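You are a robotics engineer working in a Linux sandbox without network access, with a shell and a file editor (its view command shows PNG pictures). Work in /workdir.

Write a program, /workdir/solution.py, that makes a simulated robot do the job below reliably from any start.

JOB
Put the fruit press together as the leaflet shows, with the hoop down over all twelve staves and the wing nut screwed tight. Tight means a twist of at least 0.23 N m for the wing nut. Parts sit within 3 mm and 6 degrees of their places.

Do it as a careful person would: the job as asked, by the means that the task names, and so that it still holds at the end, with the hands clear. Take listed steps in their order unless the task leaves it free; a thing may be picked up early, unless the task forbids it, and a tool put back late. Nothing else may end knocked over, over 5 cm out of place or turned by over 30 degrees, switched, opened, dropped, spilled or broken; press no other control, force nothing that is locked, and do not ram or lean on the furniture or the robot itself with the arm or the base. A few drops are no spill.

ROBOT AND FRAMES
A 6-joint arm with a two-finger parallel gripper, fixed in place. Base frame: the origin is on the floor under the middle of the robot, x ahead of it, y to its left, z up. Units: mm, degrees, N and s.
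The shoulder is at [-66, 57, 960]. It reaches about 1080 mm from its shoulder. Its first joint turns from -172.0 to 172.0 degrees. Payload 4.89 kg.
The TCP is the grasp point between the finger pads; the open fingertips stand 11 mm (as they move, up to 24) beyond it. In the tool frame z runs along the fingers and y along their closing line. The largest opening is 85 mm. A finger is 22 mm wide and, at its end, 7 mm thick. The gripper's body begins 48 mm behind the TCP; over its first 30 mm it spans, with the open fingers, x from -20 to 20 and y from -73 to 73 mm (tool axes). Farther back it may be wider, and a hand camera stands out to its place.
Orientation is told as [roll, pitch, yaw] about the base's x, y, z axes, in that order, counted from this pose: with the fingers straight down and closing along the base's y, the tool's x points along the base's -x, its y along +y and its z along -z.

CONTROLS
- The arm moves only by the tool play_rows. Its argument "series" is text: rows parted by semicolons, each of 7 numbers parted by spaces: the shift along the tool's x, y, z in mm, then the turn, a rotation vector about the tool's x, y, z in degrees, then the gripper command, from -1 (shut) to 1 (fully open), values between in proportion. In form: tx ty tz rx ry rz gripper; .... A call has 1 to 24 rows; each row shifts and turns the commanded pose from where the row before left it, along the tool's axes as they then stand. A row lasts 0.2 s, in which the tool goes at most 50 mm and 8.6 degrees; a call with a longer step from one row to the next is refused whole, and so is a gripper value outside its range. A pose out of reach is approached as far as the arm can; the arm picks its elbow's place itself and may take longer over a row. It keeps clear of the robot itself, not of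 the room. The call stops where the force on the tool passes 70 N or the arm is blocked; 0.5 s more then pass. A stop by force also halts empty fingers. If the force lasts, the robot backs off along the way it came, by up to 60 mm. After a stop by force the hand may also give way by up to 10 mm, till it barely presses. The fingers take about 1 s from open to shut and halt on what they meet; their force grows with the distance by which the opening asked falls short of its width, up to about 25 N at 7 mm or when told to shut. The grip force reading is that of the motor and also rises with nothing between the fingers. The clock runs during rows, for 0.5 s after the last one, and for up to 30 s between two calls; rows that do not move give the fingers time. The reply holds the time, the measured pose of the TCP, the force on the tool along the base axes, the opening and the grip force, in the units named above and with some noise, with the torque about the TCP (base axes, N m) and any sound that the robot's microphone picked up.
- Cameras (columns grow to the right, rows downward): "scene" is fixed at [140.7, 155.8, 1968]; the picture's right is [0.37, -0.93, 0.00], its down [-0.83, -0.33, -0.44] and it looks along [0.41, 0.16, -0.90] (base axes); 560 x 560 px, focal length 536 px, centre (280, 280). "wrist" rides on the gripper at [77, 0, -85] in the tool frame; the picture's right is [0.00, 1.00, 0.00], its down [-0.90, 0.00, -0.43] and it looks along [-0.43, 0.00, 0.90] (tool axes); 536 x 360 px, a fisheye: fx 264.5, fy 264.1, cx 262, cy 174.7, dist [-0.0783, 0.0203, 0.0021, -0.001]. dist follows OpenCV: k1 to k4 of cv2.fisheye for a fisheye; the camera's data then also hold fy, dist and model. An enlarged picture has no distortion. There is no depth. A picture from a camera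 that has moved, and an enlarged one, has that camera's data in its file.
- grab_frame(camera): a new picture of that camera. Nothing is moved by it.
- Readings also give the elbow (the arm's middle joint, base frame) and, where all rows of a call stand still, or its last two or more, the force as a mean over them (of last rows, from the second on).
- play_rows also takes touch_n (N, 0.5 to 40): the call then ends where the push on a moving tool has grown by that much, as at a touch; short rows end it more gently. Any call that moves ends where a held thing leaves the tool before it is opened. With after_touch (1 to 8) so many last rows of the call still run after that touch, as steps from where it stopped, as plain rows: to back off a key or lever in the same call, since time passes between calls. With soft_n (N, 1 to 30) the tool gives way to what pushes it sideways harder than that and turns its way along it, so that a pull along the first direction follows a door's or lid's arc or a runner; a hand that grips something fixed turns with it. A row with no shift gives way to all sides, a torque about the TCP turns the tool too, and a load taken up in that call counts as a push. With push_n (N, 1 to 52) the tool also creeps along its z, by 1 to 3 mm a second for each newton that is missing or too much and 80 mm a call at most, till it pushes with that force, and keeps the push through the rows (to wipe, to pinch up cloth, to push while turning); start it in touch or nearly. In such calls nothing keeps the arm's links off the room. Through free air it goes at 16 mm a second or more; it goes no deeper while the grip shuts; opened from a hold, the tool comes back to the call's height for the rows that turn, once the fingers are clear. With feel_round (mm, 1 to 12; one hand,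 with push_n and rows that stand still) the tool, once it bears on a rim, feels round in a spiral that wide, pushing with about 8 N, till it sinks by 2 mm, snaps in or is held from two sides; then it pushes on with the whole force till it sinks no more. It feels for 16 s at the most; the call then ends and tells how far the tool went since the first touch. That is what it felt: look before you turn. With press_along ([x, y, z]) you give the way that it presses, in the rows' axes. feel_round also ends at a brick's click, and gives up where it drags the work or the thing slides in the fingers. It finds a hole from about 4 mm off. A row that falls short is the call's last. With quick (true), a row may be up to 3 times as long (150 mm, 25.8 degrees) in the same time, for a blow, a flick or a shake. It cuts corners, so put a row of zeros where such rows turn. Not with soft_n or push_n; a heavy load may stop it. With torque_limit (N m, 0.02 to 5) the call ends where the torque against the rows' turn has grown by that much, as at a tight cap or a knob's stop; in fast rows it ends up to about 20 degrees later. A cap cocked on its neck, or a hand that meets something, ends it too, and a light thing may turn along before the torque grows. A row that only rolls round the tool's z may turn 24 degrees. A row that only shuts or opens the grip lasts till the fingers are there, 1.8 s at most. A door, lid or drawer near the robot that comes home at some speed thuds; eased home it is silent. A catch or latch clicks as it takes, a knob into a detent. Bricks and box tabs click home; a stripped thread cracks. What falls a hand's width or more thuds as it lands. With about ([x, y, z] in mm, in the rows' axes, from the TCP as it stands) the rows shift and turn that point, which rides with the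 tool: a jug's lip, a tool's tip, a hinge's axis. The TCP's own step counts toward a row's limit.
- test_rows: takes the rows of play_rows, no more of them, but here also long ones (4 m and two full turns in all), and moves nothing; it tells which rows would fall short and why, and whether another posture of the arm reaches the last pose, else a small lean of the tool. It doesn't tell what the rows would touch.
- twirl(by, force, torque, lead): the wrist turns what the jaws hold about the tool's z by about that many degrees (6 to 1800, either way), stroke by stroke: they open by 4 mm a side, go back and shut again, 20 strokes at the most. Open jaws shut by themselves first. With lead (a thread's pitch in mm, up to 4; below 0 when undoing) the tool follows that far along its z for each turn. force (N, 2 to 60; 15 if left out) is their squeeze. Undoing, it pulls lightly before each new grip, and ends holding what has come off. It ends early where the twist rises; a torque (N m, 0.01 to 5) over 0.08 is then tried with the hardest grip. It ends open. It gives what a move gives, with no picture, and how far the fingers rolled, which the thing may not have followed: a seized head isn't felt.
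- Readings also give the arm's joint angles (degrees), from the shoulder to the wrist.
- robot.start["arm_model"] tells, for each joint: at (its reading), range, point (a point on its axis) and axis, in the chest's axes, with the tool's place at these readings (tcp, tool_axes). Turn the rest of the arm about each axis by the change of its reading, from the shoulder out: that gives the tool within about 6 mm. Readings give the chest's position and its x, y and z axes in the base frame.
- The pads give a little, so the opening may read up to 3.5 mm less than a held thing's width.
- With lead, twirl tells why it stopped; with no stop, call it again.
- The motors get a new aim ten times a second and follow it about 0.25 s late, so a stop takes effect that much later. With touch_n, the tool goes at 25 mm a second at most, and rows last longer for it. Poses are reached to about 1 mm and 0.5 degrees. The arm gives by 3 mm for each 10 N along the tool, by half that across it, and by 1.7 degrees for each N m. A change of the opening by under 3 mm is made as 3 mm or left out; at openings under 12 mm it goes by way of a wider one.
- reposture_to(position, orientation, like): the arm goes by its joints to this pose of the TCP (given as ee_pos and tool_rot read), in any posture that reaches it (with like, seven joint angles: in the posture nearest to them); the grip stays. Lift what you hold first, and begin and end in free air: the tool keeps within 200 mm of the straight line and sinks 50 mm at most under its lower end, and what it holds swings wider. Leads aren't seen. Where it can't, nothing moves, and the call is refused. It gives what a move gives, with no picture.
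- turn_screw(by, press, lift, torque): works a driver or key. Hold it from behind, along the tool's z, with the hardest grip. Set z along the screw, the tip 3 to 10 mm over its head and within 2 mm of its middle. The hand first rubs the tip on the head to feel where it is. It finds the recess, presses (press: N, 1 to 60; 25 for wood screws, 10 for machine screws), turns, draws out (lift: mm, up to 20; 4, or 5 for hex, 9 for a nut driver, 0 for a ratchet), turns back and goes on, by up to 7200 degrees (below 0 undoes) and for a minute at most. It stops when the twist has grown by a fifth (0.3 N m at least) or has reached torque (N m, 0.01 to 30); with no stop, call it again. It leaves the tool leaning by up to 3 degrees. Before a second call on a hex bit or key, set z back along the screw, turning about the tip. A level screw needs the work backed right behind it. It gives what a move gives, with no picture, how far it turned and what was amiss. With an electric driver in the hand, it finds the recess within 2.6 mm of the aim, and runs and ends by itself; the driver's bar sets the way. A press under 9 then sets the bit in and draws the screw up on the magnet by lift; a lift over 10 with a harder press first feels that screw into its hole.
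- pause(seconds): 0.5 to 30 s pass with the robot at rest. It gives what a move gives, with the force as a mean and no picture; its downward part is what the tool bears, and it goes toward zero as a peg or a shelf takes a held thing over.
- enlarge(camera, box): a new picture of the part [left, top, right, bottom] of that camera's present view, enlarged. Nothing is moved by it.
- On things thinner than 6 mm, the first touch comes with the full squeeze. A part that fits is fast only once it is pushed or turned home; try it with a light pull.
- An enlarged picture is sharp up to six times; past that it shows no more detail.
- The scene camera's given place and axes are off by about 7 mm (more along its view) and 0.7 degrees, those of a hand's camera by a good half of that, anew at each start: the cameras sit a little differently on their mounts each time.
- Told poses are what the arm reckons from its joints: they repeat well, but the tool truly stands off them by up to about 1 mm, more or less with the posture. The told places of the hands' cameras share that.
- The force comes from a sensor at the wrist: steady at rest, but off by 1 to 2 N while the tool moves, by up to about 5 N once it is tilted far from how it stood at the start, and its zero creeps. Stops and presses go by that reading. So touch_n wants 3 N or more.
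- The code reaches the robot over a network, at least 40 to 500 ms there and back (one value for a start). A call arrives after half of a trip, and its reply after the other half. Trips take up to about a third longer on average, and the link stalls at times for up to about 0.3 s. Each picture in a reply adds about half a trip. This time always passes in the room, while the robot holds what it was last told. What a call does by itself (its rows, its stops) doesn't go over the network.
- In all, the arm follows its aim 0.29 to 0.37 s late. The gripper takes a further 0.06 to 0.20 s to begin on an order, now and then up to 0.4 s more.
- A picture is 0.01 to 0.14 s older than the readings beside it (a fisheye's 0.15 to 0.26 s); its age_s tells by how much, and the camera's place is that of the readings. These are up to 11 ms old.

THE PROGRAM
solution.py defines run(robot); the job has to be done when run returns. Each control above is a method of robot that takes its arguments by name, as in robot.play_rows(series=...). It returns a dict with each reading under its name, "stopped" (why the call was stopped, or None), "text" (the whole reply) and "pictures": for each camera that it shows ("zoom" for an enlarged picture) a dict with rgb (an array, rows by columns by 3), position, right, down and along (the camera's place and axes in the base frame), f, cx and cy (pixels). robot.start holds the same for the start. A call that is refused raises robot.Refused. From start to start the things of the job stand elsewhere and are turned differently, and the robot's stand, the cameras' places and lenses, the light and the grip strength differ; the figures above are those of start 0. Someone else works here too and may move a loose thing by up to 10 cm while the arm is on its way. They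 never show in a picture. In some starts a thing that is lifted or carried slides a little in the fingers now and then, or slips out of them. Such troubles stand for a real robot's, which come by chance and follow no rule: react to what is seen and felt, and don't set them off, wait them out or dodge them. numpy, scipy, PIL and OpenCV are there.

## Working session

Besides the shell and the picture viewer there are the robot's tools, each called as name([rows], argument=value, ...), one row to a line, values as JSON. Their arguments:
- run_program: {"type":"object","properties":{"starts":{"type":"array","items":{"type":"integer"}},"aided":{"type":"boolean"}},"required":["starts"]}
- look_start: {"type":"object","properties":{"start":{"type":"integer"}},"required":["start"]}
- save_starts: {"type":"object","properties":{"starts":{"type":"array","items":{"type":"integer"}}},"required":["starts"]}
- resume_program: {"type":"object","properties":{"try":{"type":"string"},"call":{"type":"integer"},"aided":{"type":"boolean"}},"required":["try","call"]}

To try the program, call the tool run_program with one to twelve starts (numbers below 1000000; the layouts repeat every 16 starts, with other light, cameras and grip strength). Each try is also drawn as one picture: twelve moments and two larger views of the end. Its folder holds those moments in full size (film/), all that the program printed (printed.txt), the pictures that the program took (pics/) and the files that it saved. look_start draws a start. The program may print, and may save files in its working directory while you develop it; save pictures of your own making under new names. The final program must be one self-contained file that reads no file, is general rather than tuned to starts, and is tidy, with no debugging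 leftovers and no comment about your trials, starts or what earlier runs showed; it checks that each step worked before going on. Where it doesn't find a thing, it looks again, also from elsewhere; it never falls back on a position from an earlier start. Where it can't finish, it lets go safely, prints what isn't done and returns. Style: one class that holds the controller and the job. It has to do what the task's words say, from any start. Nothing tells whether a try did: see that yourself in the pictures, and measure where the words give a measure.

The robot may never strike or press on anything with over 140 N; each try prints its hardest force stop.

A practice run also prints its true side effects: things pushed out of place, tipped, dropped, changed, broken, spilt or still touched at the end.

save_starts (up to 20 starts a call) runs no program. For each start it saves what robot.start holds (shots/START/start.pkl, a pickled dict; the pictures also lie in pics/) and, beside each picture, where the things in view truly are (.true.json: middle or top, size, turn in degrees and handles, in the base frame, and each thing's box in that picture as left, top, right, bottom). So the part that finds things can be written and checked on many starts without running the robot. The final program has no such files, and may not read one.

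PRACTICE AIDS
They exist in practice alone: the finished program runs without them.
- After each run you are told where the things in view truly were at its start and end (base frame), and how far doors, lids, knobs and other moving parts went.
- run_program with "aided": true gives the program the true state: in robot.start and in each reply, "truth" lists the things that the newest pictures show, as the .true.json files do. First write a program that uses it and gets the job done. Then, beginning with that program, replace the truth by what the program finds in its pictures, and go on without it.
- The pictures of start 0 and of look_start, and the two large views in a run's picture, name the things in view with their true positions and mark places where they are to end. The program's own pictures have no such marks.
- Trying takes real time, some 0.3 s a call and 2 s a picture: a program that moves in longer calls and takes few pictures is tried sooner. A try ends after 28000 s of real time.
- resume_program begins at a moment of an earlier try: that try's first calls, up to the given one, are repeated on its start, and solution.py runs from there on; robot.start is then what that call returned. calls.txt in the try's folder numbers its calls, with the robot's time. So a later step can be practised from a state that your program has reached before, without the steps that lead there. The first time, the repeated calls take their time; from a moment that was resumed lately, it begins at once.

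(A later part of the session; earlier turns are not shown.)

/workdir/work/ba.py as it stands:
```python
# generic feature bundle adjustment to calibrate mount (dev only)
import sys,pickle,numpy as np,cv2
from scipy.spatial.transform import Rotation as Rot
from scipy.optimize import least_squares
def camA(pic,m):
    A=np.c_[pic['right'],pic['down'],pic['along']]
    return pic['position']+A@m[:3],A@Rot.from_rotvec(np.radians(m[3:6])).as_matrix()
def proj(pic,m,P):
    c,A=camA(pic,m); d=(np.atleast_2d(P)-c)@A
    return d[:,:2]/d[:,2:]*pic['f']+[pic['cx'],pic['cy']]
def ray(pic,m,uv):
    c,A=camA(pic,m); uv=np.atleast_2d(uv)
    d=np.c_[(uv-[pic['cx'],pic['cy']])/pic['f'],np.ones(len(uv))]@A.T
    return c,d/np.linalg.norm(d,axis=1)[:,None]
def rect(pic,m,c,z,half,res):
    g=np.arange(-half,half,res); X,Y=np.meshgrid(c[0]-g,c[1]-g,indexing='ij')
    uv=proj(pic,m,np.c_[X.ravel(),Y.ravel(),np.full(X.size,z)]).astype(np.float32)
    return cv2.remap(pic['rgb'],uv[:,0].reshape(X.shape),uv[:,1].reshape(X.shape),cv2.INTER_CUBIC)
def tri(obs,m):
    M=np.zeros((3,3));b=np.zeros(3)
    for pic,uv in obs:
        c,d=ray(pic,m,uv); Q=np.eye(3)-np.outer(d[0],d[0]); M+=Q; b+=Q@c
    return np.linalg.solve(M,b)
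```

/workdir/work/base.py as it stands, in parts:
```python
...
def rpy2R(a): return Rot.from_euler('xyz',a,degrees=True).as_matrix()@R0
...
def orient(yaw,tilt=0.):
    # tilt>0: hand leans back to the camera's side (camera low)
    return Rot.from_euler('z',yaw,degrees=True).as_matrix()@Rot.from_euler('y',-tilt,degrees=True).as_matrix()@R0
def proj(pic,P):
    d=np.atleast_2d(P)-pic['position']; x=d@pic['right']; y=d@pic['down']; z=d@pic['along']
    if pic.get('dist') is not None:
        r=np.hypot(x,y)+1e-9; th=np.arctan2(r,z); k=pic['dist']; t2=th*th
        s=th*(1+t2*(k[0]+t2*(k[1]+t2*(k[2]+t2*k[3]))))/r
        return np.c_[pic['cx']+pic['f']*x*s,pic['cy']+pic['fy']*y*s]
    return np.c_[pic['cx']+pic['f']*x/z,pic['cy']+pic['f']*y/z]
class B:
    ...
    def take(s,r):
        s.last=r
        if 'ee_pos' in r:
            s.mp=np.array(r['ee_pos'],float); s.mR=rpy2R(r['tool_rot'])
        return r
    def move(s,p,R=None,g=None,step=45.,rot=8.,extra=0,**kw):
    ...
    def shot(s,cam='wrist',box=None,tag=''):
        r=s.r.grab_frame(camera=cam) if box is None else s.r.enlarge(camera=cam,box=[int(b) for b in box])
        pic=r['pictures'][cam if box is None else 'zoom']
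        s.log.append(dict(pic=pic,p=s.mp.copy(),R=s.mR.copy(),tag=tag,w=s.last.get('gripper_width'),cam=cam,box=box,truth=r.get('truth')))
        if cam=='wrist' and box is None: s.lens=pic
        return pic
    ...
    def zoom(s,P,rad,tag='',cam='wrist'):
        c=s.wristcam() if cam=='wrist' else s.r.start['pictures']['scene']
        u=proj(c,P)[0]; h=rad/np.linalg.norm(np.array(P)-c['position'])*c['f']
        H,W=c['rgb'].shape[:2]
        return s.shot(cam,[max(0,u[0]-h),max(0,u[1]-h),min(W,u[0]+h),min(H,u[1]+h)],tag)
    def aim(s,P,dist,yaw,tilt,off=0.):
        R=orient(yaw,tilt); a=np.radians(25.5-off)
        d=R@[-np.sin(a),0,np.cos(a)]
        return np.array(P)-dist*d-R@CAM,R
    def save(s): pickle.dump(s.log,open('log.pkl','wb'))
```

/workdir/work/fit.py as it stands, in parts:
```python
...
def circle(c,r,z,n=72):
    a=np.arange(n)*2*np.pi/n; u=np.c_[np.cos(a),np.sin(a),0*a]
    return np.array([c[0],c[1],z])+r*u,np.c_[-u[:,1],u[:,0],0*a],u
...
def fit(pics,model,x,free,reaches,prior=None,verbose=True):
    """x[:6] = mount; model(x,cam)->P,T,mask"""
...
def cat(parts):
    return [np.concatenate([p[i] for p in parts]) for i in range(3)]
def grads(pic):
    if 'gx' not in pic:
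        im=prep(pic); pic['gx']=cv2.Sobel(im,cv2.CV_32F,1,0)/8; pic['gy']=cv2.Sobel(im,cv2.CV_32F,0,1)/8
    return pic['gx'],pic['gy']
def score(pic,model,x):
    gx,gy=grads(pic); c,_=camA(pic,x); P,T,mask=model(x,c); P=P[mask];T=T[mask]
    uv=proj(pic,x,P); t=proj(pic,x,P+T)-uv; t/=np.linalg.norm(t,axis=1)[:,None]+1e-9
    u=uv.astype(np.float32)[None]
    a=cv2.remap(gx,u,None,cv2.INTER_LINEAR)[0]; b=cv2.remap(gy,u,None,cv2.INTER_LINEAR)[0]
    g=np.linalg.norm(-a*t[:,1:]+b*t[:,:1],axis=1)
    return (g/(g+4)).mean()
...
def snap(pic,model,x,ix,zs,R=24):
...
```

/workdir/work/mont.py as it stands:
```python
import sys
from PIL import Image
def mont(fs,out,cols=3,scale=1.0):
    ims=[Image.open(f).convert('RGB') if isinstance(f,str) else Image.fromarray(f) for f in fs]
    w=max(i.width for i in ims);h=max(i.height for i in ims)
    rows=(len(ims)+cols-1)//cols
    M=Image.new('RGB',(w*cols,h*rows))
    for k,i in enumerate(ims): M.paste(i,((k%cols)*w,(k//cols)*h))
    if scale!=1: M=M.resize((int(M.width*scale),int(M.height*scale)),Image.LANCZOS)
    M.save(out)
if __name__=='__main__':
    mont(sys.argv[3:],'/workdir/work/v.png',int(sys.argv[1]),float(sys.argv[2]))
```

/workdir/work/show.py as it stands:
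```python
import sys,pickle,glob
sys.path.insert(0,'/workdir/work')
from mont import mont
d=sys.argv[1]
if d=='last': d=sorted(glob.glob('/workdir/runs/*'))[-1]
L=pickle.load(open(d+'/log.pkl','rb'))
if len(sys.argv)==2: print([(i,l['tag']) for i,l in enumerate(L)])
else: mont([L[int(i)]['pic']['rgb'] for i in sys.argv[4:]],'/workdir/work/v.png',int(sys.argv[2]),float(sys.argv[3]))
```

```bash
cd /workdir && cat > work/m2.py <<'EOF'
from fit import *
from mont import mont
import itertools
L=pickle.load(open('runs/004_start8/log.pkl','rb'))
X,v=pickle.load(open('work/x8.pkl','rb'))
M=v[:6]
def rz(pics,c,rs,zs,shape=None):
    Rr,Z=np.meshgrid(rs,zs); acc=np.zeros(Rr.shape); cnt=0
    for pic in pics:
        gx,gy=grads(pic)
        for a in np.radians(np.arange(0,360,7.5)):
            if shape is None: u=np.array([np.cos(a),np.sin(a),0]); t=0
            else:
                k=np.round((np.degrees(a)-shape)/30); b=np.radians(shape+30*k); u=np.array([np.cos(b),np.sin(b),0]); t=50*np.tan(a-b)*.7
            T=np.array([-u[1],u[0],0])
            P=np.c_[c[0]+Rr.ravel()*u[0],c[1]+Rr.ravel()*u[1],Z.ravel()]+t*T
            uv=proj(pic,M,P); tt=proj(pic,M,P+T)-uv; tt/=np.linalg.norm(tt,axis=1)[:,None]
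            m=uv.astype(np.float32).reshape(*Rr.shape,2); tt=tt.reshape(*Rr.shape,2)
            g=np.linalg.norm(-cv2.remap(gx,m,None,cv2.INTER_LINEAR)*tt[...,1:]+cv2.remap(gy,m,None,cv2.INTER_LINEAR)*tt[...,:1],axis=2)
            acc+=g/(g+4); cnt+=1
    acc/=cnt
    from scipy.ndimage import maximum_filter
    pk=np.argwhere((acc==maximum_filter(acc,(15,5)))); pk=sorted(pk,key=lambda p:-acc[tuple(p)])[:10]
    print([(round(float(rs[j]),1),round(float(zs[i]),1),round(float(acc[i,j]),2)) for i,j in pk])
    return acc
def centre(pics,c,circles):
    def mod(x,cam):
        return cat([(*circle(x[6:8],r,z+x[8])[:2],np.ones(72,bool)) for r,z in circles])
    x=np.r_[M,c,0]
    best=max(((sum(score(p,mod,x+np.r_[[0]*6,a,b,0]) for p in pics),a,b) for a in np.arange(-3,3.1,.5) for b in np.arange(-3,3.1,.5)))
    x[6:8]+=best[1:]
    x=fit(pics,mod,x,[6,7,8],[.8,.5],verbose=False); print('centre',x[6:]); return x[6:8]
if __name__=='__main__':
    pans=[L[i]['pic'] for i in range(21) if i%3<2]
    print('pan'); rz(pans,v[6:8],np.arange(90,106,.15),np.arange(925,965,.2))
    print('ring'); rz(pans,v[6:8],np.arange(50,72,.15),np.arange(930,968,.2),-4.27)
    print('tip'); rz([L[i]['pic'] for i in range(2,21,3)],v[6:8],np.arange(1,8,.1),np.arange(1100,1122,.2))
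    s=[L[i]['pic'] for i in range(23,27)]; c=centre(s,[466,93],[(51,913)]); rz(s,c,np.arange(4,14,.1),np.arange(908,932,.2));rz(s,c,np.arange(48,53,.1),np.arange(908,932,.2))
    s=[L[i]['pic'] for i in range(27,31)]; c=centre(s,[436,-73],[(50,926),(18,1000)]); rz(s,c,np.arange(4,24,.1),np.arange(990,1005,.2));rz(s,c,np.arange(14,53,.15),np.arange(905,935,.2))
    s=[L[i]['pic'] for i in range(31,35)]; c=centre(s,[622,-21],[(74,938)]); rz(s,c,np.arange(50,77,.15),np.arange(905,942,.2))
    mont([L[i]['pic']['rgb'] for i in (33,34,31,36,38,40)],'work/v.png',3)
EOF
python3 work/m2.py
```

```text
pan
[(95.1, 940.6, 0.68), (97.7, 955.4, 0.67), (101.7, 955.4, 0.6), (96.9, 933.6, 0.6), (96.6, 959.6, 0.58), (99.3, 950.2, 0.54), (103.2, 950.4, 0.54), (100.8, 944.4, 0.52), (90.0, 961.6, 0.47), (100.1, 961.4, 0.46)]
ring
[(67.4, 959.8, 0.88), (56.6, 960.0, 0.87), (55.1, 961.8, 0.85), (53.4, 961.4, 0.85), (55.8, 958.4, 0.83), (68.7, 961.4, 0.77), (69.5, 957.8, 0.75), (54.3, 956.4, 0.75), (71.4, 961.4, 0.71), (71.7, 942.6, 0.71)]
tip
[(3.9, 1116.6, 0.56), (5.9, 1111.4, 0.55), (6.0, 1105.6, 0.55), (5.9, 1108.4, 0.54), (6.0, 1102.6, 0.54), (4.8, 1116.2, 0.48), (2.6, 1106.6, 0.47), (2.9, 1108.8, 0.46), (6.5, 1100.0, 0.46), (3.6, 1107.2, 0.46)]
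centre [468.18956423  92.74010661  -0.4868754 ]
[(7.6, 928.8, 0.82), (6.9, 927.6, 0.81), (6.2, 918.2, 0.54), (6.2, 914.8, 0.53), (6.0, 920.8, 0.52), (6.7, 921.8, 0.52), (12.0, 928.8, 0.5), (10.8, 910.8, 0.5), (5.3, 908.6, 0.47), (6.5, 908.0, 0.46)]
[(51.0, 912.6, 0.74), (49.6, 920.6, 0.48), (48.2, 930.8, 0.36), (51.1, 919.4, 0.33), (48.0, 908.2, 0.26), (48.9, 908.8, 0.25), (48.5, 914.8, 0.23), (51.9, 928.8, 0.21), (52.6, 924.8, 0.21), (52.9, 930.0, 0.2)]
centre [437.84688505 -73.86385778   2.17298573]
[(6.6, 998.2, 0.86), (6.6, 1001.6, 0.69), (8.7, 1000.2, 0.69), (21.0, 1000.0, 0.67), (5.9, 990.0, 0.54), (5.9, 992.4, 0.53), (7.7, 991.2, 0.51), (4.2, 1004.0, 0.49), (8.3, 996.6, 0.46), (20.7, 990.0, 0.34)]
[(50.0, 928.6, 0.64), (20.9, 928.4, 0.4), (52.9, 916.2, 0.37), (52.9, 914.0, 0.36), (51.5, 912.2, 0.36), (21.8, 929.6, 0.36), (20.6, 913.0, 0.33), (18.4, 924.2, 0.33), (20.8, 916.4, 0.33), (52.0, 908.2, 0.33)]
centre [ 6.23920804e+02 -2.16488247e+01 -1.95027659e-01]
[(59.7, 924.6, 0.84), (69.2, 935.4, 0.81), (74.1, 937.8, 0.81), (71.7, 938.0, 0.7), (68.0, 940.6, 0.68), (58.7, 929.4, 0.66), (73.8, 909.0, 0.65), (69.3, 924.2, 0.61), (67.8, 925.4, 0.59), (65.7, 927.0, 0.59)]
```

View /workdir/work/v.png

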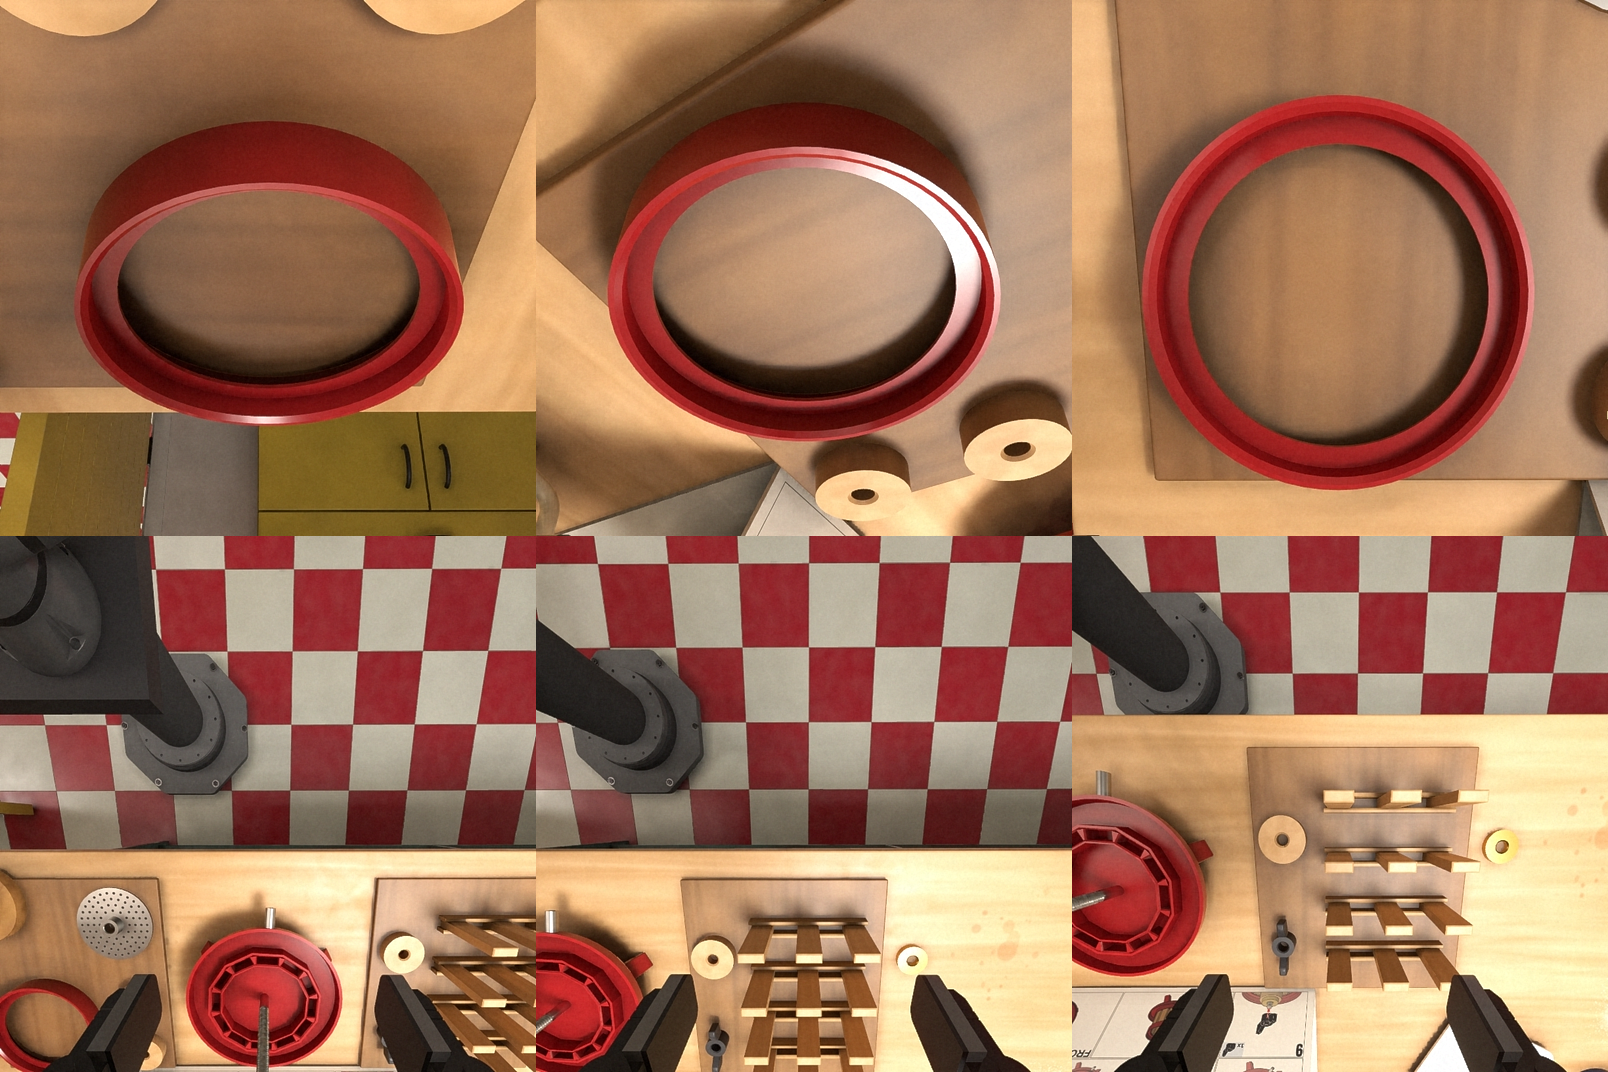

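```bash
cd /workdir
python3 - <<'EOF'
import sys; sys.path.insert(0,'work')
from m2 import *
pic=L[40]['pic']
for n,uv,z in [('block',(210,303),926),('nut',(211,409),928),('washer',(429,310),908)]:
    c,d=ray(pic,M,np.array(uv,float)); print(n,c+d[0]*(z-c[2])/d[0,2])
EOF
cat work/base.py > solution.py; cat >> solution.py <<'EOF'
def run(robot):
    b=B(robot)
    def go(p,R):
        b.move([*b.p[:2],1170]); b.move([*p[:2],1170],R); b.move(p,R,extra=2)
    items={'block':([512,484,920],40,[(0,-20),(90,-5),(60,30),(0,30)]),'nut':([640,467,925],50,[(0,-5),(90,0),(0,25),(-30,10)]),'washer':([522,753,905],30,[(0,15),(30,30),(-20,25),(80,10)]),
      'stave':([465,548,965],70,[(0,0),(90,20),(45,40),(0,45)])}
    for k,(P,rad,views) in items.items():
        for yaw,tilt in views:
            p,R=b.aim(P,240,yaw,tilt,10); p[2]=max(p[2],1075); go(p,R); b.zoom(P,rad,k)
            if k=='stave': b.zoom(np.add(P,[0,0,50]),25,'top'); b.zoom(np.add(P,[0,0,-50]),35,'foot')
    b.save()
EOF
```

```text
block [504.54901412 482.59761139 926.        ]
nut [633.67377789 476.98069967 928.        ]
washer [515.15786598 744.1017521  908.        ]
```

```bash
cd /workdir && sed -i 's/\[512,484,920\]/[505,483,920]/; s/\[640,467,925\]/[634,477,925]/; s/\[522,753,905\]/[515,744,905]/' solution.py
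```

```text
(no output)
```

run_program(starts=[8])

```text
start 8: the program ran to its end; ended at 116 s after 72 calls; force stops 0; side effects: none; picture: runs/005_start8/film.png
truly, at the start (base frame, mm): fruit press pan middle [549.0, 296.0, 1008.0], turned -94.0 degrees; beech stave middle [465.0, 662.0, 962.0], turned -90.0 degrees; beech stave middle [465.0, 605.0, 962.0], turned -90.0 degrees; beech stave middle [465.0, 548.0, 962.0], turned -90.0 degrees; beech stave middle [525.0, 662.0, 962.0], turned -90.0 degrees; beech stave middle [525.0, 605.0, 962.0], turned -90.0 degrees; beech stave middle [525.0, 548.0, 962.0], turned -90.0 degrees; beech stave middle [585.0, 662.0, 962.0], turned -90.0 degrees; beech stave middle [585.0, 605.0, 962.0], turned -90.0 degrees; beech stave middle [585.0, 548.0, 962.0], turned -90.0 degrees; beech stave middle [645.0, 662.0, 962.0], turned -90.0 degrees; beech stave middle [645.0, 605.0, 962.0], turned -90.0 degrees; beech stave middle [645.0, 548.0, 962.0], turned -90.0 degrees; strainer disc middle [467.0, 93.0, 919.0], turned -90.0 degrees; pressing ram middle [437.0, -73.0, 955.0], turned 137.0 degrees; basket hoop middle [623.0, -21.0, 924.0], turned -90.0 degrees
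truly, at the end (base frame, mm): fruit press pan middle [492.0, 303.0, 1008.0], turned -95.0 degrees; beech stave middle [465.0, 662.0, 962.0], turned -90.0 degrees; beech stave middle [465.0, 605.0, 962.0], turned -90.0 degrees; beech stave middle [465.0, 548.0, 962.0], turned -90.0 degrees; beech stave middle [525.0, 662.0, 962.0], turned -90.0 degrees; beech stave middle [525.0, 605.0, 962.0], turned -90.0 degrees; beech stave middle [525.0, 548.0, 962.0], turned -90.0 degrees; beech stave middle [585.0, 662.0, 962.0], turned -90.0 degrees; beech stave middle [585.0, 605.0, 962.0], turned -90.0 degrees; beech stave middle [585.0, 548.0, 962.0], turned -90.0 degrees; beech stave middle [645.0, 662.0, 962.0], turned -90.0 degrees; beech stave middle [645.0, 605.0, 962.0], turned -90.0 degrees; beech stave middle [645.0, 548.0, 962.0], turned -90.0 degrees; strainer disc middle [467.0, 93.0, 919.0], turned -90.0 degrees; pressing ram middle [437.0, -73.0, 955.0], turned 137.0 degrees; basket hoop middle [623.0, -21.0, 924.0], turned -90.0 degrees
1.0] w 85.1 0.0 j [56.4, 47.4, 0.0, 37.9, 92.9, 113.8, 73.5] None t 76.0 1.1s
move [ 467.9  761.2 1170. ] err [ 21.7 -48.6  -0.4] [ 0.9 -0.1  1.6] F [1.3, -1.0, 0.7] w 85.1 0.2 j [56.4, 56.5, 0.0, 5.9, 70.2, 113.7, 73.4] None t 78.2 0.9s
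move [ 512.8  731.5 1170. ] err [ 22.2 -48.5  -1.8] [ 0.6 -0.4  1.3] F [-0.3, 0.6, 0.5] w 85.1 0.0 j [44.1, 48.6, 0.0, 18.9, 76.2, 83.7, -36.8] None t 81.8 2.0s
move [ 512.8  731.5 1075. ] err [ 22.5 -47.   -1.4] [ 0.7 -0.3  1.3] F [0.1, 0.3, 0.9] w 85.1 0.1 j [44.1, 43.3, 0.0, 42.8, 94.8, 83.7, -36.7] None t 83.9 1.3s
move [ 512.8  731.5 1170. ] err [ 22.3 -48.5  -0.7] [ 0.6 -0.4  1.2] F [-0.1, 0.3, 0.2] w 85.1 0.0 j [44.1, 48.7, 0.0, 18.5, 76.0, 83.8, -36.7] None t 86.1 1.1s
move [ 477.9  548.  1170. ] err [ 26.3 -48.6  -3.4] [ 0.6 -0.4  1.2] F [0.3, -0.1, -0.2] w 85.1 0.1 j [36.7, 22.7, 0.0, 59.2, 82.5, 89.7, 35.5] None t 89.3 1.8s
move [ 477.9  548.  1111.3] err [ 26.9 -47.8  -3.2] [ 0.5 -0.4  1.2] F [0.0, -0.4, 0.4] w 85.1 0.0 j [36.7, 22.3, 0.0, 68.3, 91.2, 89.8, 35.5] None t 91.2 1.0s
move [ 477.9  548.  1170. ] err [ 26.9 -48.1  -3.6] [ 0.5 -0.4  1.2] F [-0.3, -0.3, -0.4] w 85.1 0.0 j [36.7, 22.8, 0.0, 59.1, 82.5, 89.8, 35.5] None t 94.2 0.8s
move [ 465.   510.1 1170. ] err [ 27.7 -48.5  -3.9] [ 0.6 -0.4  1.6] F [0.1, 0.8, 0.4] w 85.1 0.1 j [27.4, 9.2, 0.0, 81.4, 100.2, 71.7, -62.7] None t 97.8 1.8s
move [ 465.   510.1 1106.8] err [ 27.8 -48.7  -3.7] [ 0.6 -0.3  1.6] F [-0.2, 0.4, 0.5] w 85.1 0.1 j [27.4, 9.9, 0.0, 89.7, 109.3, 71.7, -62.6] None t 99.7 1.1s
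move [ 465.   510.1 1170. ] err [ 27.7 -48.8  -3.9] [ 0.6 -0.4  1.6] F [-0.2, 0.7, 0.1] w 85.1 0.0 j [27.5, 9.1, 0.0, 81.4, 100.2, 71.7, -62.6] None t 102.8 0.9s
move [ 405.5  488.5 1170. ] err [ 28.5 -50.7  -3.9] [ 0.8 -0.2  1.5] F [0.8, 0.6, 1.4] w 85.1 0.0 j [31.7, -8.3, 0.0, 112.3, 143.7, 80.1, -11.0] None t 105.2 1.3s
move [ 405.5  488.5 1085.3] err [ 28.6 -49.1  -4.1] [ 0.7 -0.1  1.6] F [0.8, 0.9, 2.1] w 85.1 0.0 j [31.9, -3.5, 0.0, 121.3, 157.5, 80.2, -11.0] None t 107.0 1.2s
move [ 405.5  488.5 1170. ] err [ 28.3 -50.9  -4.4] [ 0.7 -0.1  1.6] F [0.3, 0.5, 1.5] w 85.1 0.0 j [31.7, -8.3, 0.0, 112.3, 143.5, 80.1, -11.1] None t 110.2 1.0s
move [ 370.7  548.  1170. ] err [ 27.  -51.2  -3.4] [ 0.6 -0.2  1.5] F [1.8, -1.0, 1.6] w 85.1 0.1 j [56.4, 4.6, 0.0, 99.7, 134.8, 125.3, 45.3] None t 112.5 1.2s
move [ 370.7  548.  1077.5] err [ 27.3 -50.5  -4.3] [ 0.6 -0.2  1.6] F [1.3, -0.7, 2.2] w 85.1 0.0 j [56.3, 9.5, 0.0, 108.9, 148.9, 125.2, 45.1] None t 114.5 1.3s
```

```bash
cd /workdir && python3 work/show.py last;  python3 work/show.py last 4 .8 2 3 4 5 6 7 9 11 18 19 20 16
```

```text
[(0, 'block'), (1, 'block'), (2, 'block'), (3, 'block'), (4, 'nut'), (5, 'nut'), (6, 'nut'), (7, 'nut'), (8, 'washer'), (9, 'washer'), (10, 'washer'), (11, 'washer'), (12, 'stave'), (13, 'top'), (14, 'foot'), (15, 'stave'), (16, 'top'), (17, 'foot'), (18, 'stave'), (19, 'top'), (20, 'foot'), (21, 'stave'), (22, 'top'), (23, 'foot')]
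```

View /workdir/work/v.png

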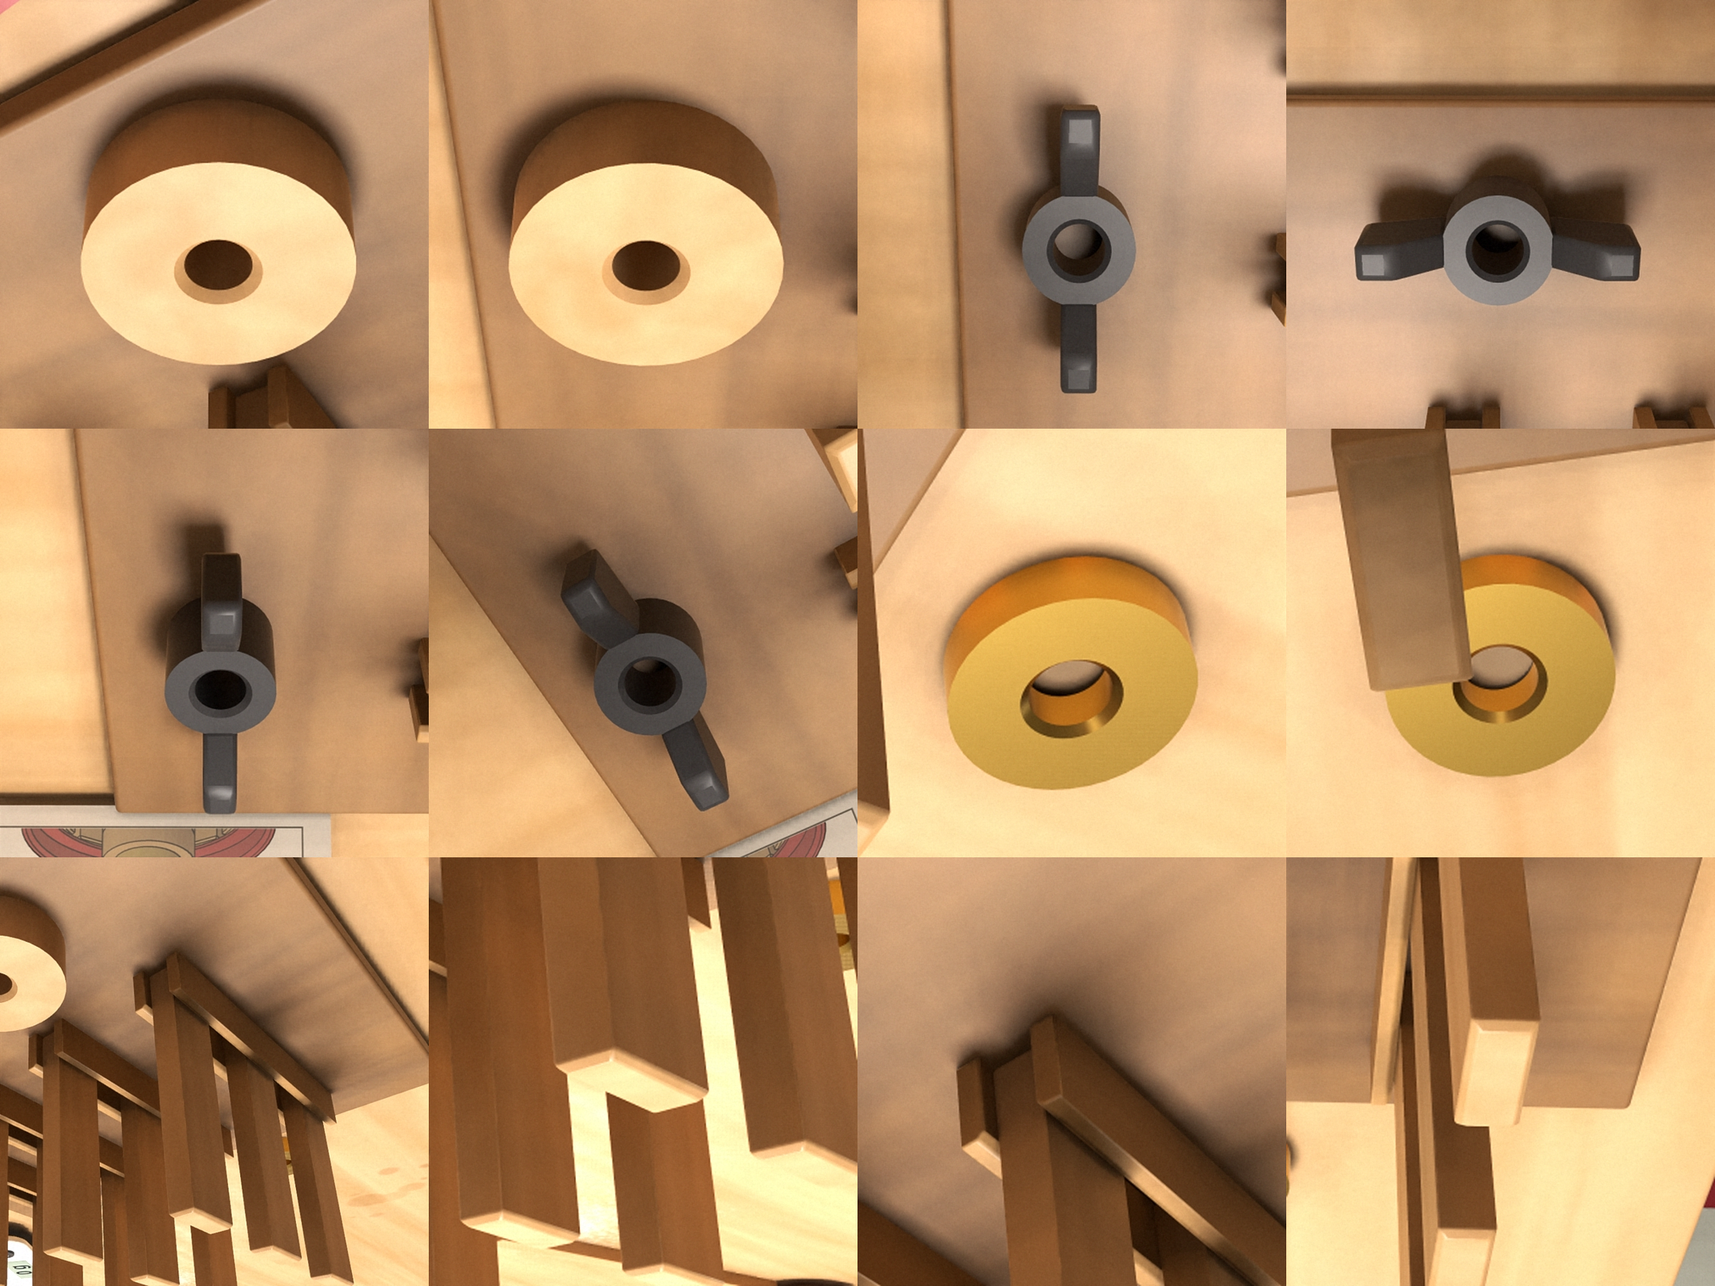

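```bash
cd /workdir && sed -n 17,32p runs/005_start8/printed.txt | cut -c1-200; cat > work/m3.py <<'EOF'
from m2 import *
L=pickle.load(open('runs/005_start8/log.pkl','rb'))
s=[L[i]['pic'] for i in range(0,4)]; c=centre(s,[505,483],[(26,928)]); rz(s,c,np.arange(4,30,.1),np.arange(905,935,.2))
s=[L[i]['pic'] for i in range(4,8)]; c=centre(s,[634,477],[(13,930)]); rz(s,c,np.arange(4,16,.1),np.arange(905,935,.2))
print('wings')
for a,b,cc in [((208,128),(338,322),(224,192)),((238,128),(338,357),(259,192))]: pass
k=536/428.8
def pt(u,v,col,row): return np.array([(u-col*428.8)*k,(v-row*428.8)*k])
print(tri([(s[0],pt(1080,110,2,0)),(s[1],pt(1634,266,3,0))],M),tri([(s[0],pt(1080,110,2,0)),(s[1],pt(1361,266,3,0))],M))
print(tri([(s[0],pt(1079,390,2,0)),(s[1],pt(1634,266,3,0))],M),tri([(s[0],pt(1079,390,2,0)),(s[1],pt(1361,266,3,0))],M))
s=[L[i]['pic'] for i in range(8,12)]; c=centre(s,[515,744],[(18,908)]); rz(s,c,np.arange(4,22,.1),np.arange(895,915,.2))
EOF
python3 work/m3.py
```

```text
move [ 634.   489.9 1170. ] err [-0.5  0.1  0. ] [-0.2  0.   0. ] F [0.1, -0.3, 0.0] w 85.1 0.1 j [30.3, 39.7, 0.0, 31.6, 71.2, 90.1, -59.7] None t 40.1 1.7s
move [ 634.   489.9 1075. ] err [ 0.1  0.2 -0.4] [-0.2  0.  -0.1] F [0.1, -0.3, 0.1] w 85.1 0.0 j [30.3, 36.3, 0.0, 51.5, 87.7, 90.1, -59.6] None t 42.1 1.1s
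move [ 634.   489.9 1170. ] err [-0.4  0.1 -0.1] [-0.2  0.  -0.1] F [0.2, 0.1, 0.1] w 85.1 0.1 j [30.3, 39.6, 0.0, 31.8, 71.4, 90.1, -59.6] None t 44.3 0.9s
move [ 583.8  477.  1170. ] err [-0.1  0.2  0.5] [ 0.3 -0.2  0.2] F [1.5, -0.5, 0.7] w 85.1 0.0 j [36.3, 18.6, 0.0, 72.7, 112.2, 104.4, 33.6] None t 47.7 1.7s
move [ 583.8  477.  1075. ] err [-0.3  0.2  0.2] [ 0.2 -0.1  0.1] F [0.7, -0.9, 1.6] w 85.1 0.0 j [36.4, 20.5, 0.0, 84.2, 125.5, 104.4, 33.7] None t 49.8 1.2s
move [ 583.8  477.  1170. ] err [-0.4  0.   0.2] [ 0.2 -0.1  0.1] F [0.8, -0.4, 0.6] w 85.1 0.1 j [36.4, 18.6, 0.0, 72.6, 112.0, 104.4, 33.7] None t 52.0 0.9s
move [ 623.   483.4 1170. ] err [-0.1 -0.2 -0.4] [ 0.1 -0.3 -0.1] F [0.6, -0.5, 0.6] w 85.1 0.2 j [33.2, 33.3, 0.0, 44.3, 82.4, 99.0, 62.9] None t 54.0 1.0s
move [ 623.   483.4 1075. ] err [ 0.4 -0.1  0.5] [-0.1 -0.1  0. ] F [0.5, -0.5, 0.6] w 85.1 0.0 j [33.2, 32.1, 0.0, 60.1, 96.7, 99.0, 62.8] None t 56.2 1.2s
move [ 623.   483.4 1170. ] err [ 0.4  0.1 -0.4] [-0.1 -0.1  0. ] F [0.4, -0.5, 0.0] w 85.1 0.1 j [33.2, 33.5, 0.0, 43.9, 82.0, 99.0, 62.8] None t 58.5 1.0s
move [ 489.6  744.  1170. ] err [ 21.8 -43.4  -1.4] [ 0.5  0.6 -4.8] F [0.4, -0.8, 1.0] w 85.1 0.0 j [51.3, 56.1, 0.0, 4.6, 69.3, 101.7, 55.4] None t 60.9 1.3s
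move [ 489.6  744.  1075. ] err [ 20.9 -43.9  -0.5] [ 0.5  0.7 -4.9] F [0.9, -0.8, 1.3] w 85.1 0.1 j [51.4, 45.7, 0.0, 38.8, 93.0, 101.6, 55.5] None t 62.9 1.2s
move [ 489.6  744.  1170. ] err [ 21.8 -43.5  -0.8] [ 0.6  0.6 -4.8] F [0.5, -0.8, 0.7] w 85.1 0.0 j [51.3, 55.9, 0.0, 5.0, 69.5, 101.6, 55.4] None t 65.1 1.0s
move [ 461.3  713.  1170. ] err [ 18.6 -41.4  -0.9] [ 0.4  0.6 -4.9] F [0.8, -0.2, 1.1] w 85.1 0.0 j [52.1, 27.9, 0.0, 62.3, 117.4, 102.4, 24.1] None t 67.2 1.0s
move [ 461.3  713.  1075. ] err [ 17.9 -40.7   0. ] [ 0.3  0.5 -4.8] F [0.4, 0.4, 1.7] w 85.1 0.0 j [52.2, 29.6, 0.0, 73.7, 130.4, 102.6, 24.0] None t 69.3 1.2s
move [ 461.3  713.  1170. ] err [ 18.4 -41.6  -0.6] [ 0.2  0.5 -4.9] F [0.8, -0.2, 1.1] w 85.1 0.0 j [52.1, 27.9, 0.0, 62.3, 117.3, 102.6, 24.0] None t 71.5 0.9s
move [ 467.9  761.2 1170. ] err [ 21.5 -48.7  -1. ] [ 0.9 -0.2  1.5] F [1.0, -0.9, 0.9] w 85.1 0.0 j [56.4, 56.0, 0.0, 7.2, 70.9, 113.8, 73.5] None t 73.9 1.2s
centre [ 5.05306589e+02  4.82006419e+02 -1.70033032e-01]
[(5.9, 925.8, 0.56), (6.6, 926.8, 0.56), (6.6, 930.8, 0.5), (26.9, 928.8, 0.49), (5.3, 928.2, 0.46), (27.8, 927.8, 0.46), (4.5, 929.0, 0.44), (6.3, 920.0, 0.41), (5.3, 932.4, 0.41), (26.4, 933.4, 0.39)]
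centre [635.96494759 478.86287135   2.19458225]
[(7.1, 932.4, 0.65), (5.4, 931.6, 0.57), (8.0, 929.0, 0.5), (4.0, 927.2, 0.49), (4.4, 928.0, 0.49), (4.2, 910.6, 0.48), (4.6, 913.8, 0.46), (5.0, 916.4, 0.46), (13.2, 932.2, 0.46), (7.1, 924.2, 0.45)]
wings
[602.69100225 478.21736924 942.03395504] [628.82372239 468.75283238 999.38287327]
[ 624.80445959  463.30148427 1038.43664663] [667.76401232 477.72279587 944.68453709]
centre [ 5.12122160e+02  7.41145698e+02 -4.61197222e-01]
[(4.0, 910.8, 0.47), (15.0, 895.4, 0.41), (14.5, 895.2, 0.41), (13.9, 895.2, 0.4), (16.6, 899.8, 0.39), (17.0, 899.0, 0.38), (17.8, 901.0, 0.38), (17.5, 902.0, 0.38), (17.0, 902.6, 0.37), (6.8, 914.2, 0.36)]
```

save_starts(starts=[16,17,18,19,20,21,22,23,24,25,26,27,28,29,30,31,32,46,62,78])

```text
shots/16: start.pkl, pics/000_scene.true.json, pics/000_wrist.true.json
shots/17: start.pkl, pics/000_scene.true.json, pics/000_wrist.true.json
shots/18: start.pkl, pics/000_scene.true.json, pics/000_wrist.true.json
shots/19: start.pkl, pics/000_scene.true.json, pics/000_wrist.true.json
shots/20: start.pkl, pics/000_scene.true.json, pics/000_wrist.true.json
shots/21: start.pkl, pics/000_scene.true.json, pics/000_wrist.true.json
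shots/22: start.pkl, pics/000_scene.true.json, pics/000_wrist.true.json
shots/23: start.pkl, pics/000_scene.true.json, pics/000_wrist.true.json
shots/24: start.pkl, pics/000_scene.true.json, pics/000_wrist.true.json
shots/25: start.pkl, pics/000_scene.true.json, pics/000_wrist.true.json
shots/26: start.pkl, pics/000_scene.true.json, pics/000_wrist.true.json
shots/27: start.pkl, pics/000_scene.true.json, pics/000_wrist.true.json
shots/28: start.pkl, pics/000_scene.true.json, pics/000_wrist.true.json
shots/29: start.pkl, pics/000_scene.true.json, pics/000_wrist.true.json
shots/30: start.pkl, pics/000_scene.true.json, pics/000_wrist.true.json
shots/31: start.pkl, pics/000_scene.true.json, pics/000_wrist.true.json
shots/32: start.pkl, pics/000_scene.true.json, pics/000_wrist.true.json
shots/46: start.pkl, pics/000_scene.true.json, pics/000_wrist.true.json
shots/62: start.pkl, pics/000_scene.true.json, pics/000_wrist.true.json
shots/78: start.pkl, pics/000_scene.true.json, pics/000_wrist.true.json
```

```bash
cd /workdir
cat > work/m3.py <<'EOF'
from m2 import *
L=pickle.load(open('runs/005_start8/log.pkl','rb'))
k=536/428.8
def pt(u,v,col,row): return np.array([(u-col*428.8)*k,(v-row*428.8)*k])
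def one(s,c,circles,zs):
    def mod(x,cam): return cat([(*circle(x[6:8],r,z+x[8])[:2],np.ones(72,bool)) for r,z in circles])
    obs=[]
    for p in s:
        x=snap(p,mod,np.r_[M,c],[6,7,8],zs,R=40); obs.append((p,proj(p,M,x[6:9])[0]))
    P=tri(obs,M); print('tri',P); return P
s=[L[i]['pic'] for i in range(0,4)]; P=one(s,[505,483,928],[(26,0),(8.7,0)],[-9,-6,-3,0,3,6,9]); c=centre(s,P[:2],[(26,P[2]),(8.7,P[2])]); rz(s,c,np.arange(4,30,.1),np.arange(905,935,.2))
s=[L[i]['pic'] for i in range(4,8)]; P=one(s,[635,478,930],[(13.2,0),(7.7,0)],[-9,-6,-3,0,3,6,9]); c=centre(s,P[:2],[(13.2,P[2]),(7.7,P[2])]); rz(s,c,np.arange(4,16,.1),np.arange(905,935,.2))
s=[L[i]['pic'] for i in range(8,12)]; P=one(s,[515,744,908],[(18,0),(7.7,0)],[-9,-6,-3,0,3,6,9]); c=centre(s,P[:2],[(18,P[2]),(7.7,P[2])]); rz(s,c,np.arange(4,22,.1),np.arange(895,915,.2))
EOF
python3 work/m3.py; python3 -c "
import json,pickle
for s in (0,16,32,14,30,46,62,78,6,22):
    t=json.load(open(f'shots/{s}/pics/000_scene.true.json'))['things']; d=pickle.load(open(f'shots/{s}/start.pkl','rb'))
    print(s,[(x['name'][:6],x['centre'][:2],x['yaw']) for x in t if x['name']!='beech stave'],t[1]['centre'],d['ee_pos'],d['pictures']['scene']['position'],d['pictures']['scene']['f'],d['pictures']['wrist']['f'],d['pictures']['wrist']['cx'])
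import numpy as np
from scipy.spatial.transform import Rotation as Rot
o=[]
for s in range(32):
    d=pickle.load(open(f'shots/{s}/start.pkl','rb')); w=d['pictures']['wrist']; A=np.c_[w['right'],w['down'],w['along']]; R=Rot.from_euler('xyz',d['tool_rot'],degrees=True).as_matrix()@np.diag([-1,1,-1])
    o.append(np.r_[R.T@(w['position']-d['ee_pos']),(R.T@A).ravel()])
print(np.mean(o,0).round(4),np.std(o,0).round(4))
"
```

```text
tri [505.74418546 482.93761135 927.87284328]
centre [5.06286501e+02 4.82730844e+02 4.04054932e-01]
[(6.8, 925.6, 0.7), (27.1, 927.4, 0.63), (8.7, 927.6, 0.57), (6.6, 929.8, 0.52), (4.8, 923.4, 0.45), (5.7, 930.8, 0.44), (4.6, 928.0, 0.42), (6.5, 916.0, 0.42), (4.4, 932.2, 0.4), (8.9, 923.2, 0.38)]
tri [635.82247973 477.75097779 932.52337182]
centre [6.35740884e+02 4.77902099e+02 3.76052491e-01]
[(7.9, 932.8, 0.83), (6.4, 931.2, 0.8), (13.9, 932.8, 0.74), (6.9, 934.8, 0.49), (4.5, 918.2, 0.48), (4.9, 928.4, 0.46), (14.0, 910.6, 0.46), (4.0, 927.2, 0.46), (4.4, 927.8, 0.46), (4.2, 925.6, 0.46)]
tri [515.24799337 744.83573196 910.93470018]
centre [ 5.15708475e+02  7.44448627e+02 -7.17737236e-02]
[(7.1, 908.6, 0.64), (7.9, 910.8, 0.63), (4.7, 904.2, 0.61), (20.2, 910.4, 0.49), (6.7, 913.2, 0.45), (4.0, 914.8, 0.4), (21.2, 900.8, 0.38), (20.5, 900.2, 0.38), (7.7, 900.0, 0.38), (19.9, 898.2, 0.38)]
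0 [('fruit ', [609.0, 256.0], -96.0), ('strain', [478.0, 55.0], -85.0), ('pressi', [517.0, -93.0], -90.0), ('basket', [673.0, -71.0], -90.0)] [515.0, 612.0, 962.0] [126.9, 472.6, 1201.5] [ 140.7  155.8 1968. ] 535.5 264.5 262.0
16 [('fruit ', [609.0, 256.0], -96.0), ('strain', [478.0, 55.0], -85.0), ('pressi', [517.0, -93.0], -90.0), ('basket', [673.0, -71.0], -90.0)] [515.0, 612.0, 962.0] [458.1, 123.7, 1278.1] [ 333.   324.8 1957.2] 592.4 264.5 262.0
32 [('fruit ', [609.0, 256.0], -96.0), ('strain', [478.0, 55.0], -85.0), ('pressi', [517.0, -93.0], -90.0), ('basket', [673.0, -71.0], -90.0)] [515.0, 612.0, 962.0] [131.1, 455.8, 1238.9] [ 282.3  411.  1990.9] 559.5 264.5 262.0
14 [('fruit ', [498.0, 187.0], -97.0), ('strain', [398.0, -25.0], -145.0), ('pressi', [429.0, -204.0], -174.0), ('basket', [574.0, -129.0], -89.0)] [402.0, 551.0, 962.0] [446.1, 36.2, 1248.3] [ 203.8  434.  1979.3] 594.9 264.5 262.0
30 [('fruit ', [498.0, 187.0], -97.0), ('strain', [398.0, -25.0], -145.0), ('pressi', [429.0, -204.0], -174.0), ('basket', [574.0, -129.0], -89.0)] [402.0, 551.0, 962.0] [255.9, 368.7, 1253.4] [-137.5 1120.1 1798.3] 769.3 264.5 262.0
46 [('fruit ', [498.0, 187.0], -97.0), ('strain', [398.0, -25.0], -145.0), ('pressi', [429.0, -204.0], -174.0), ('basket', [574.0, -129.0], -89.0)] [402.0, 551.0, 962.0] [417.3, 128.2, 1264.0] [-139.  1011.6 1917.6] 769.3 264.5 262.0
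62 [('fruit ', [498.0, 187.0], -97.0), ('strain', [398.0, -25.0], -145.0), ('pressi', [429.0, -204.0], -174.0), ('basket', [574.0, -129.0], -89.0)] [402.0, 551.0, 962.0] [472.2, 46.4, 1244.4] [ 181.3  258.3 2002.1] 548.2 264.5 262.0
78 [('fruit ', [498.0, 187.0], -97.0), ('strain', [398.0, -25.0], -145.0), ('pressi', [429.0, -204.0], -174.0), ('basket', [574.0, -129.0], -89.0)] [402.0, 551.0, 962.0] [414.5, 175.0, 1185.2] [ 197.8   29.8 1992.3] 581.3 264.5 262.0
6 [('fruit ', [572.0, 354.0], -176.0), ('strain', [434.0, 128.0], -88.0), ('pressi', [421.0, -26.0], 11.0), ('basket', [623.0, 29.0], -90.0)] [465.0, 712.0, 962.0] [473.6, -9.0, 1230.2] [ 225.9  473.9 2012.4] 523.3 264.5 262.0
22 [('fruit ', [572.0, 354.0], -176.0), ('strain', [434.0, 128.0], -88.0), ('pressi', [421.0, -26.0], 11.0), ('basket', [623.0, 29.0], -90.0)] [465.0, 712.0, 962.0] [482.2, 48.5, 1260.7] [ 242.1  454.3 2018.9] 521.8 264.5 262.0
[ 7.69515e+01  5.50000e-03 -8.35767e+01 -5.00000e-04 -9.02500e-01
 -4.30600e-01  1.00000e+00 -5.00000e-04 -2.00000e-04 -1.00000e-04
 -4.30600e-01  9.02500e-01] [5.009e-01 5.406e-01 2.049e-01 9.000e-04 5.000e-04 1.000e-03 0.000e+00
 1.000e-03 7.000e-04 8.000e-04 1.000e-03 5.000e-04]
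```

```bash
cd /workdir
cat work/base.py > solution.py; cat >> solution.py <<'EOF'
def run(robot):
    b=B(robot)
    def sync(): b.p=b.mp.copy(); b.R=b.mR.copy()
    def cam(n=2):
        for i in range(n):
            r=robot.grab_frame(camera='wrist'); w=r['pictures']['wrist']
            if 'ee_pos' in r:
                R=rpy2R(r['tool_rot']); print('   ',r['time'],r['ee_pos'],r['tool_rot'],np.round(R.T@(w['position']-r['ee_pos']),2),w['position'],r['force'],r['moment'])
            else: print(list(r),w['position'],np.round(b.mR.T@(w['position']-b.mp),2))
    cam(3)
    for p,R in [([400,200,1200],orient(0,0)),([400,200,1200],orient(90,25)),([450,500,1150],orient(90,25)),([450,100,1150],orient(-60,35))]:
        b.move(p,R); cam(3)
        for k in range(3):
            r=b.take(robot.pause(seconds=.5)); print('  pause',r['ee_pos'],r['tool_rot'],r['force'],r['moment'])
        sync(); b.move(p,R); cam(1)
        sync(); b.move(p,R); cam(1)
    r=robot.test_rows(series='0 0 -300 0 0 0 1; 900 0 0 0 0 0 1'); print(r)
    r=robot.test_rows(series='0 0 -30 0 0 0 1'); print(r)
    r=robot.test_rows(series='0 0 0 0 0 170 1;0 0 0 0 0 170 1'); print(r)
    b.move([430,250,1200],orient(0,0),g=-.5,extra=5)
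    b.shot(box=[0,0,536,360])
    for yaw in (0,90,-90):
        b.move([430,250,1150],orient(yaw,0),extra=2); b.zoom(b.p+[0,0,70],130,cam='scene')
    for g in (1,-.7):
        b.move(b.p,g=g,extra=4); b.shot(box=[152,140,372,360])
    b.save()
EOF
```

```text
(no output)
```

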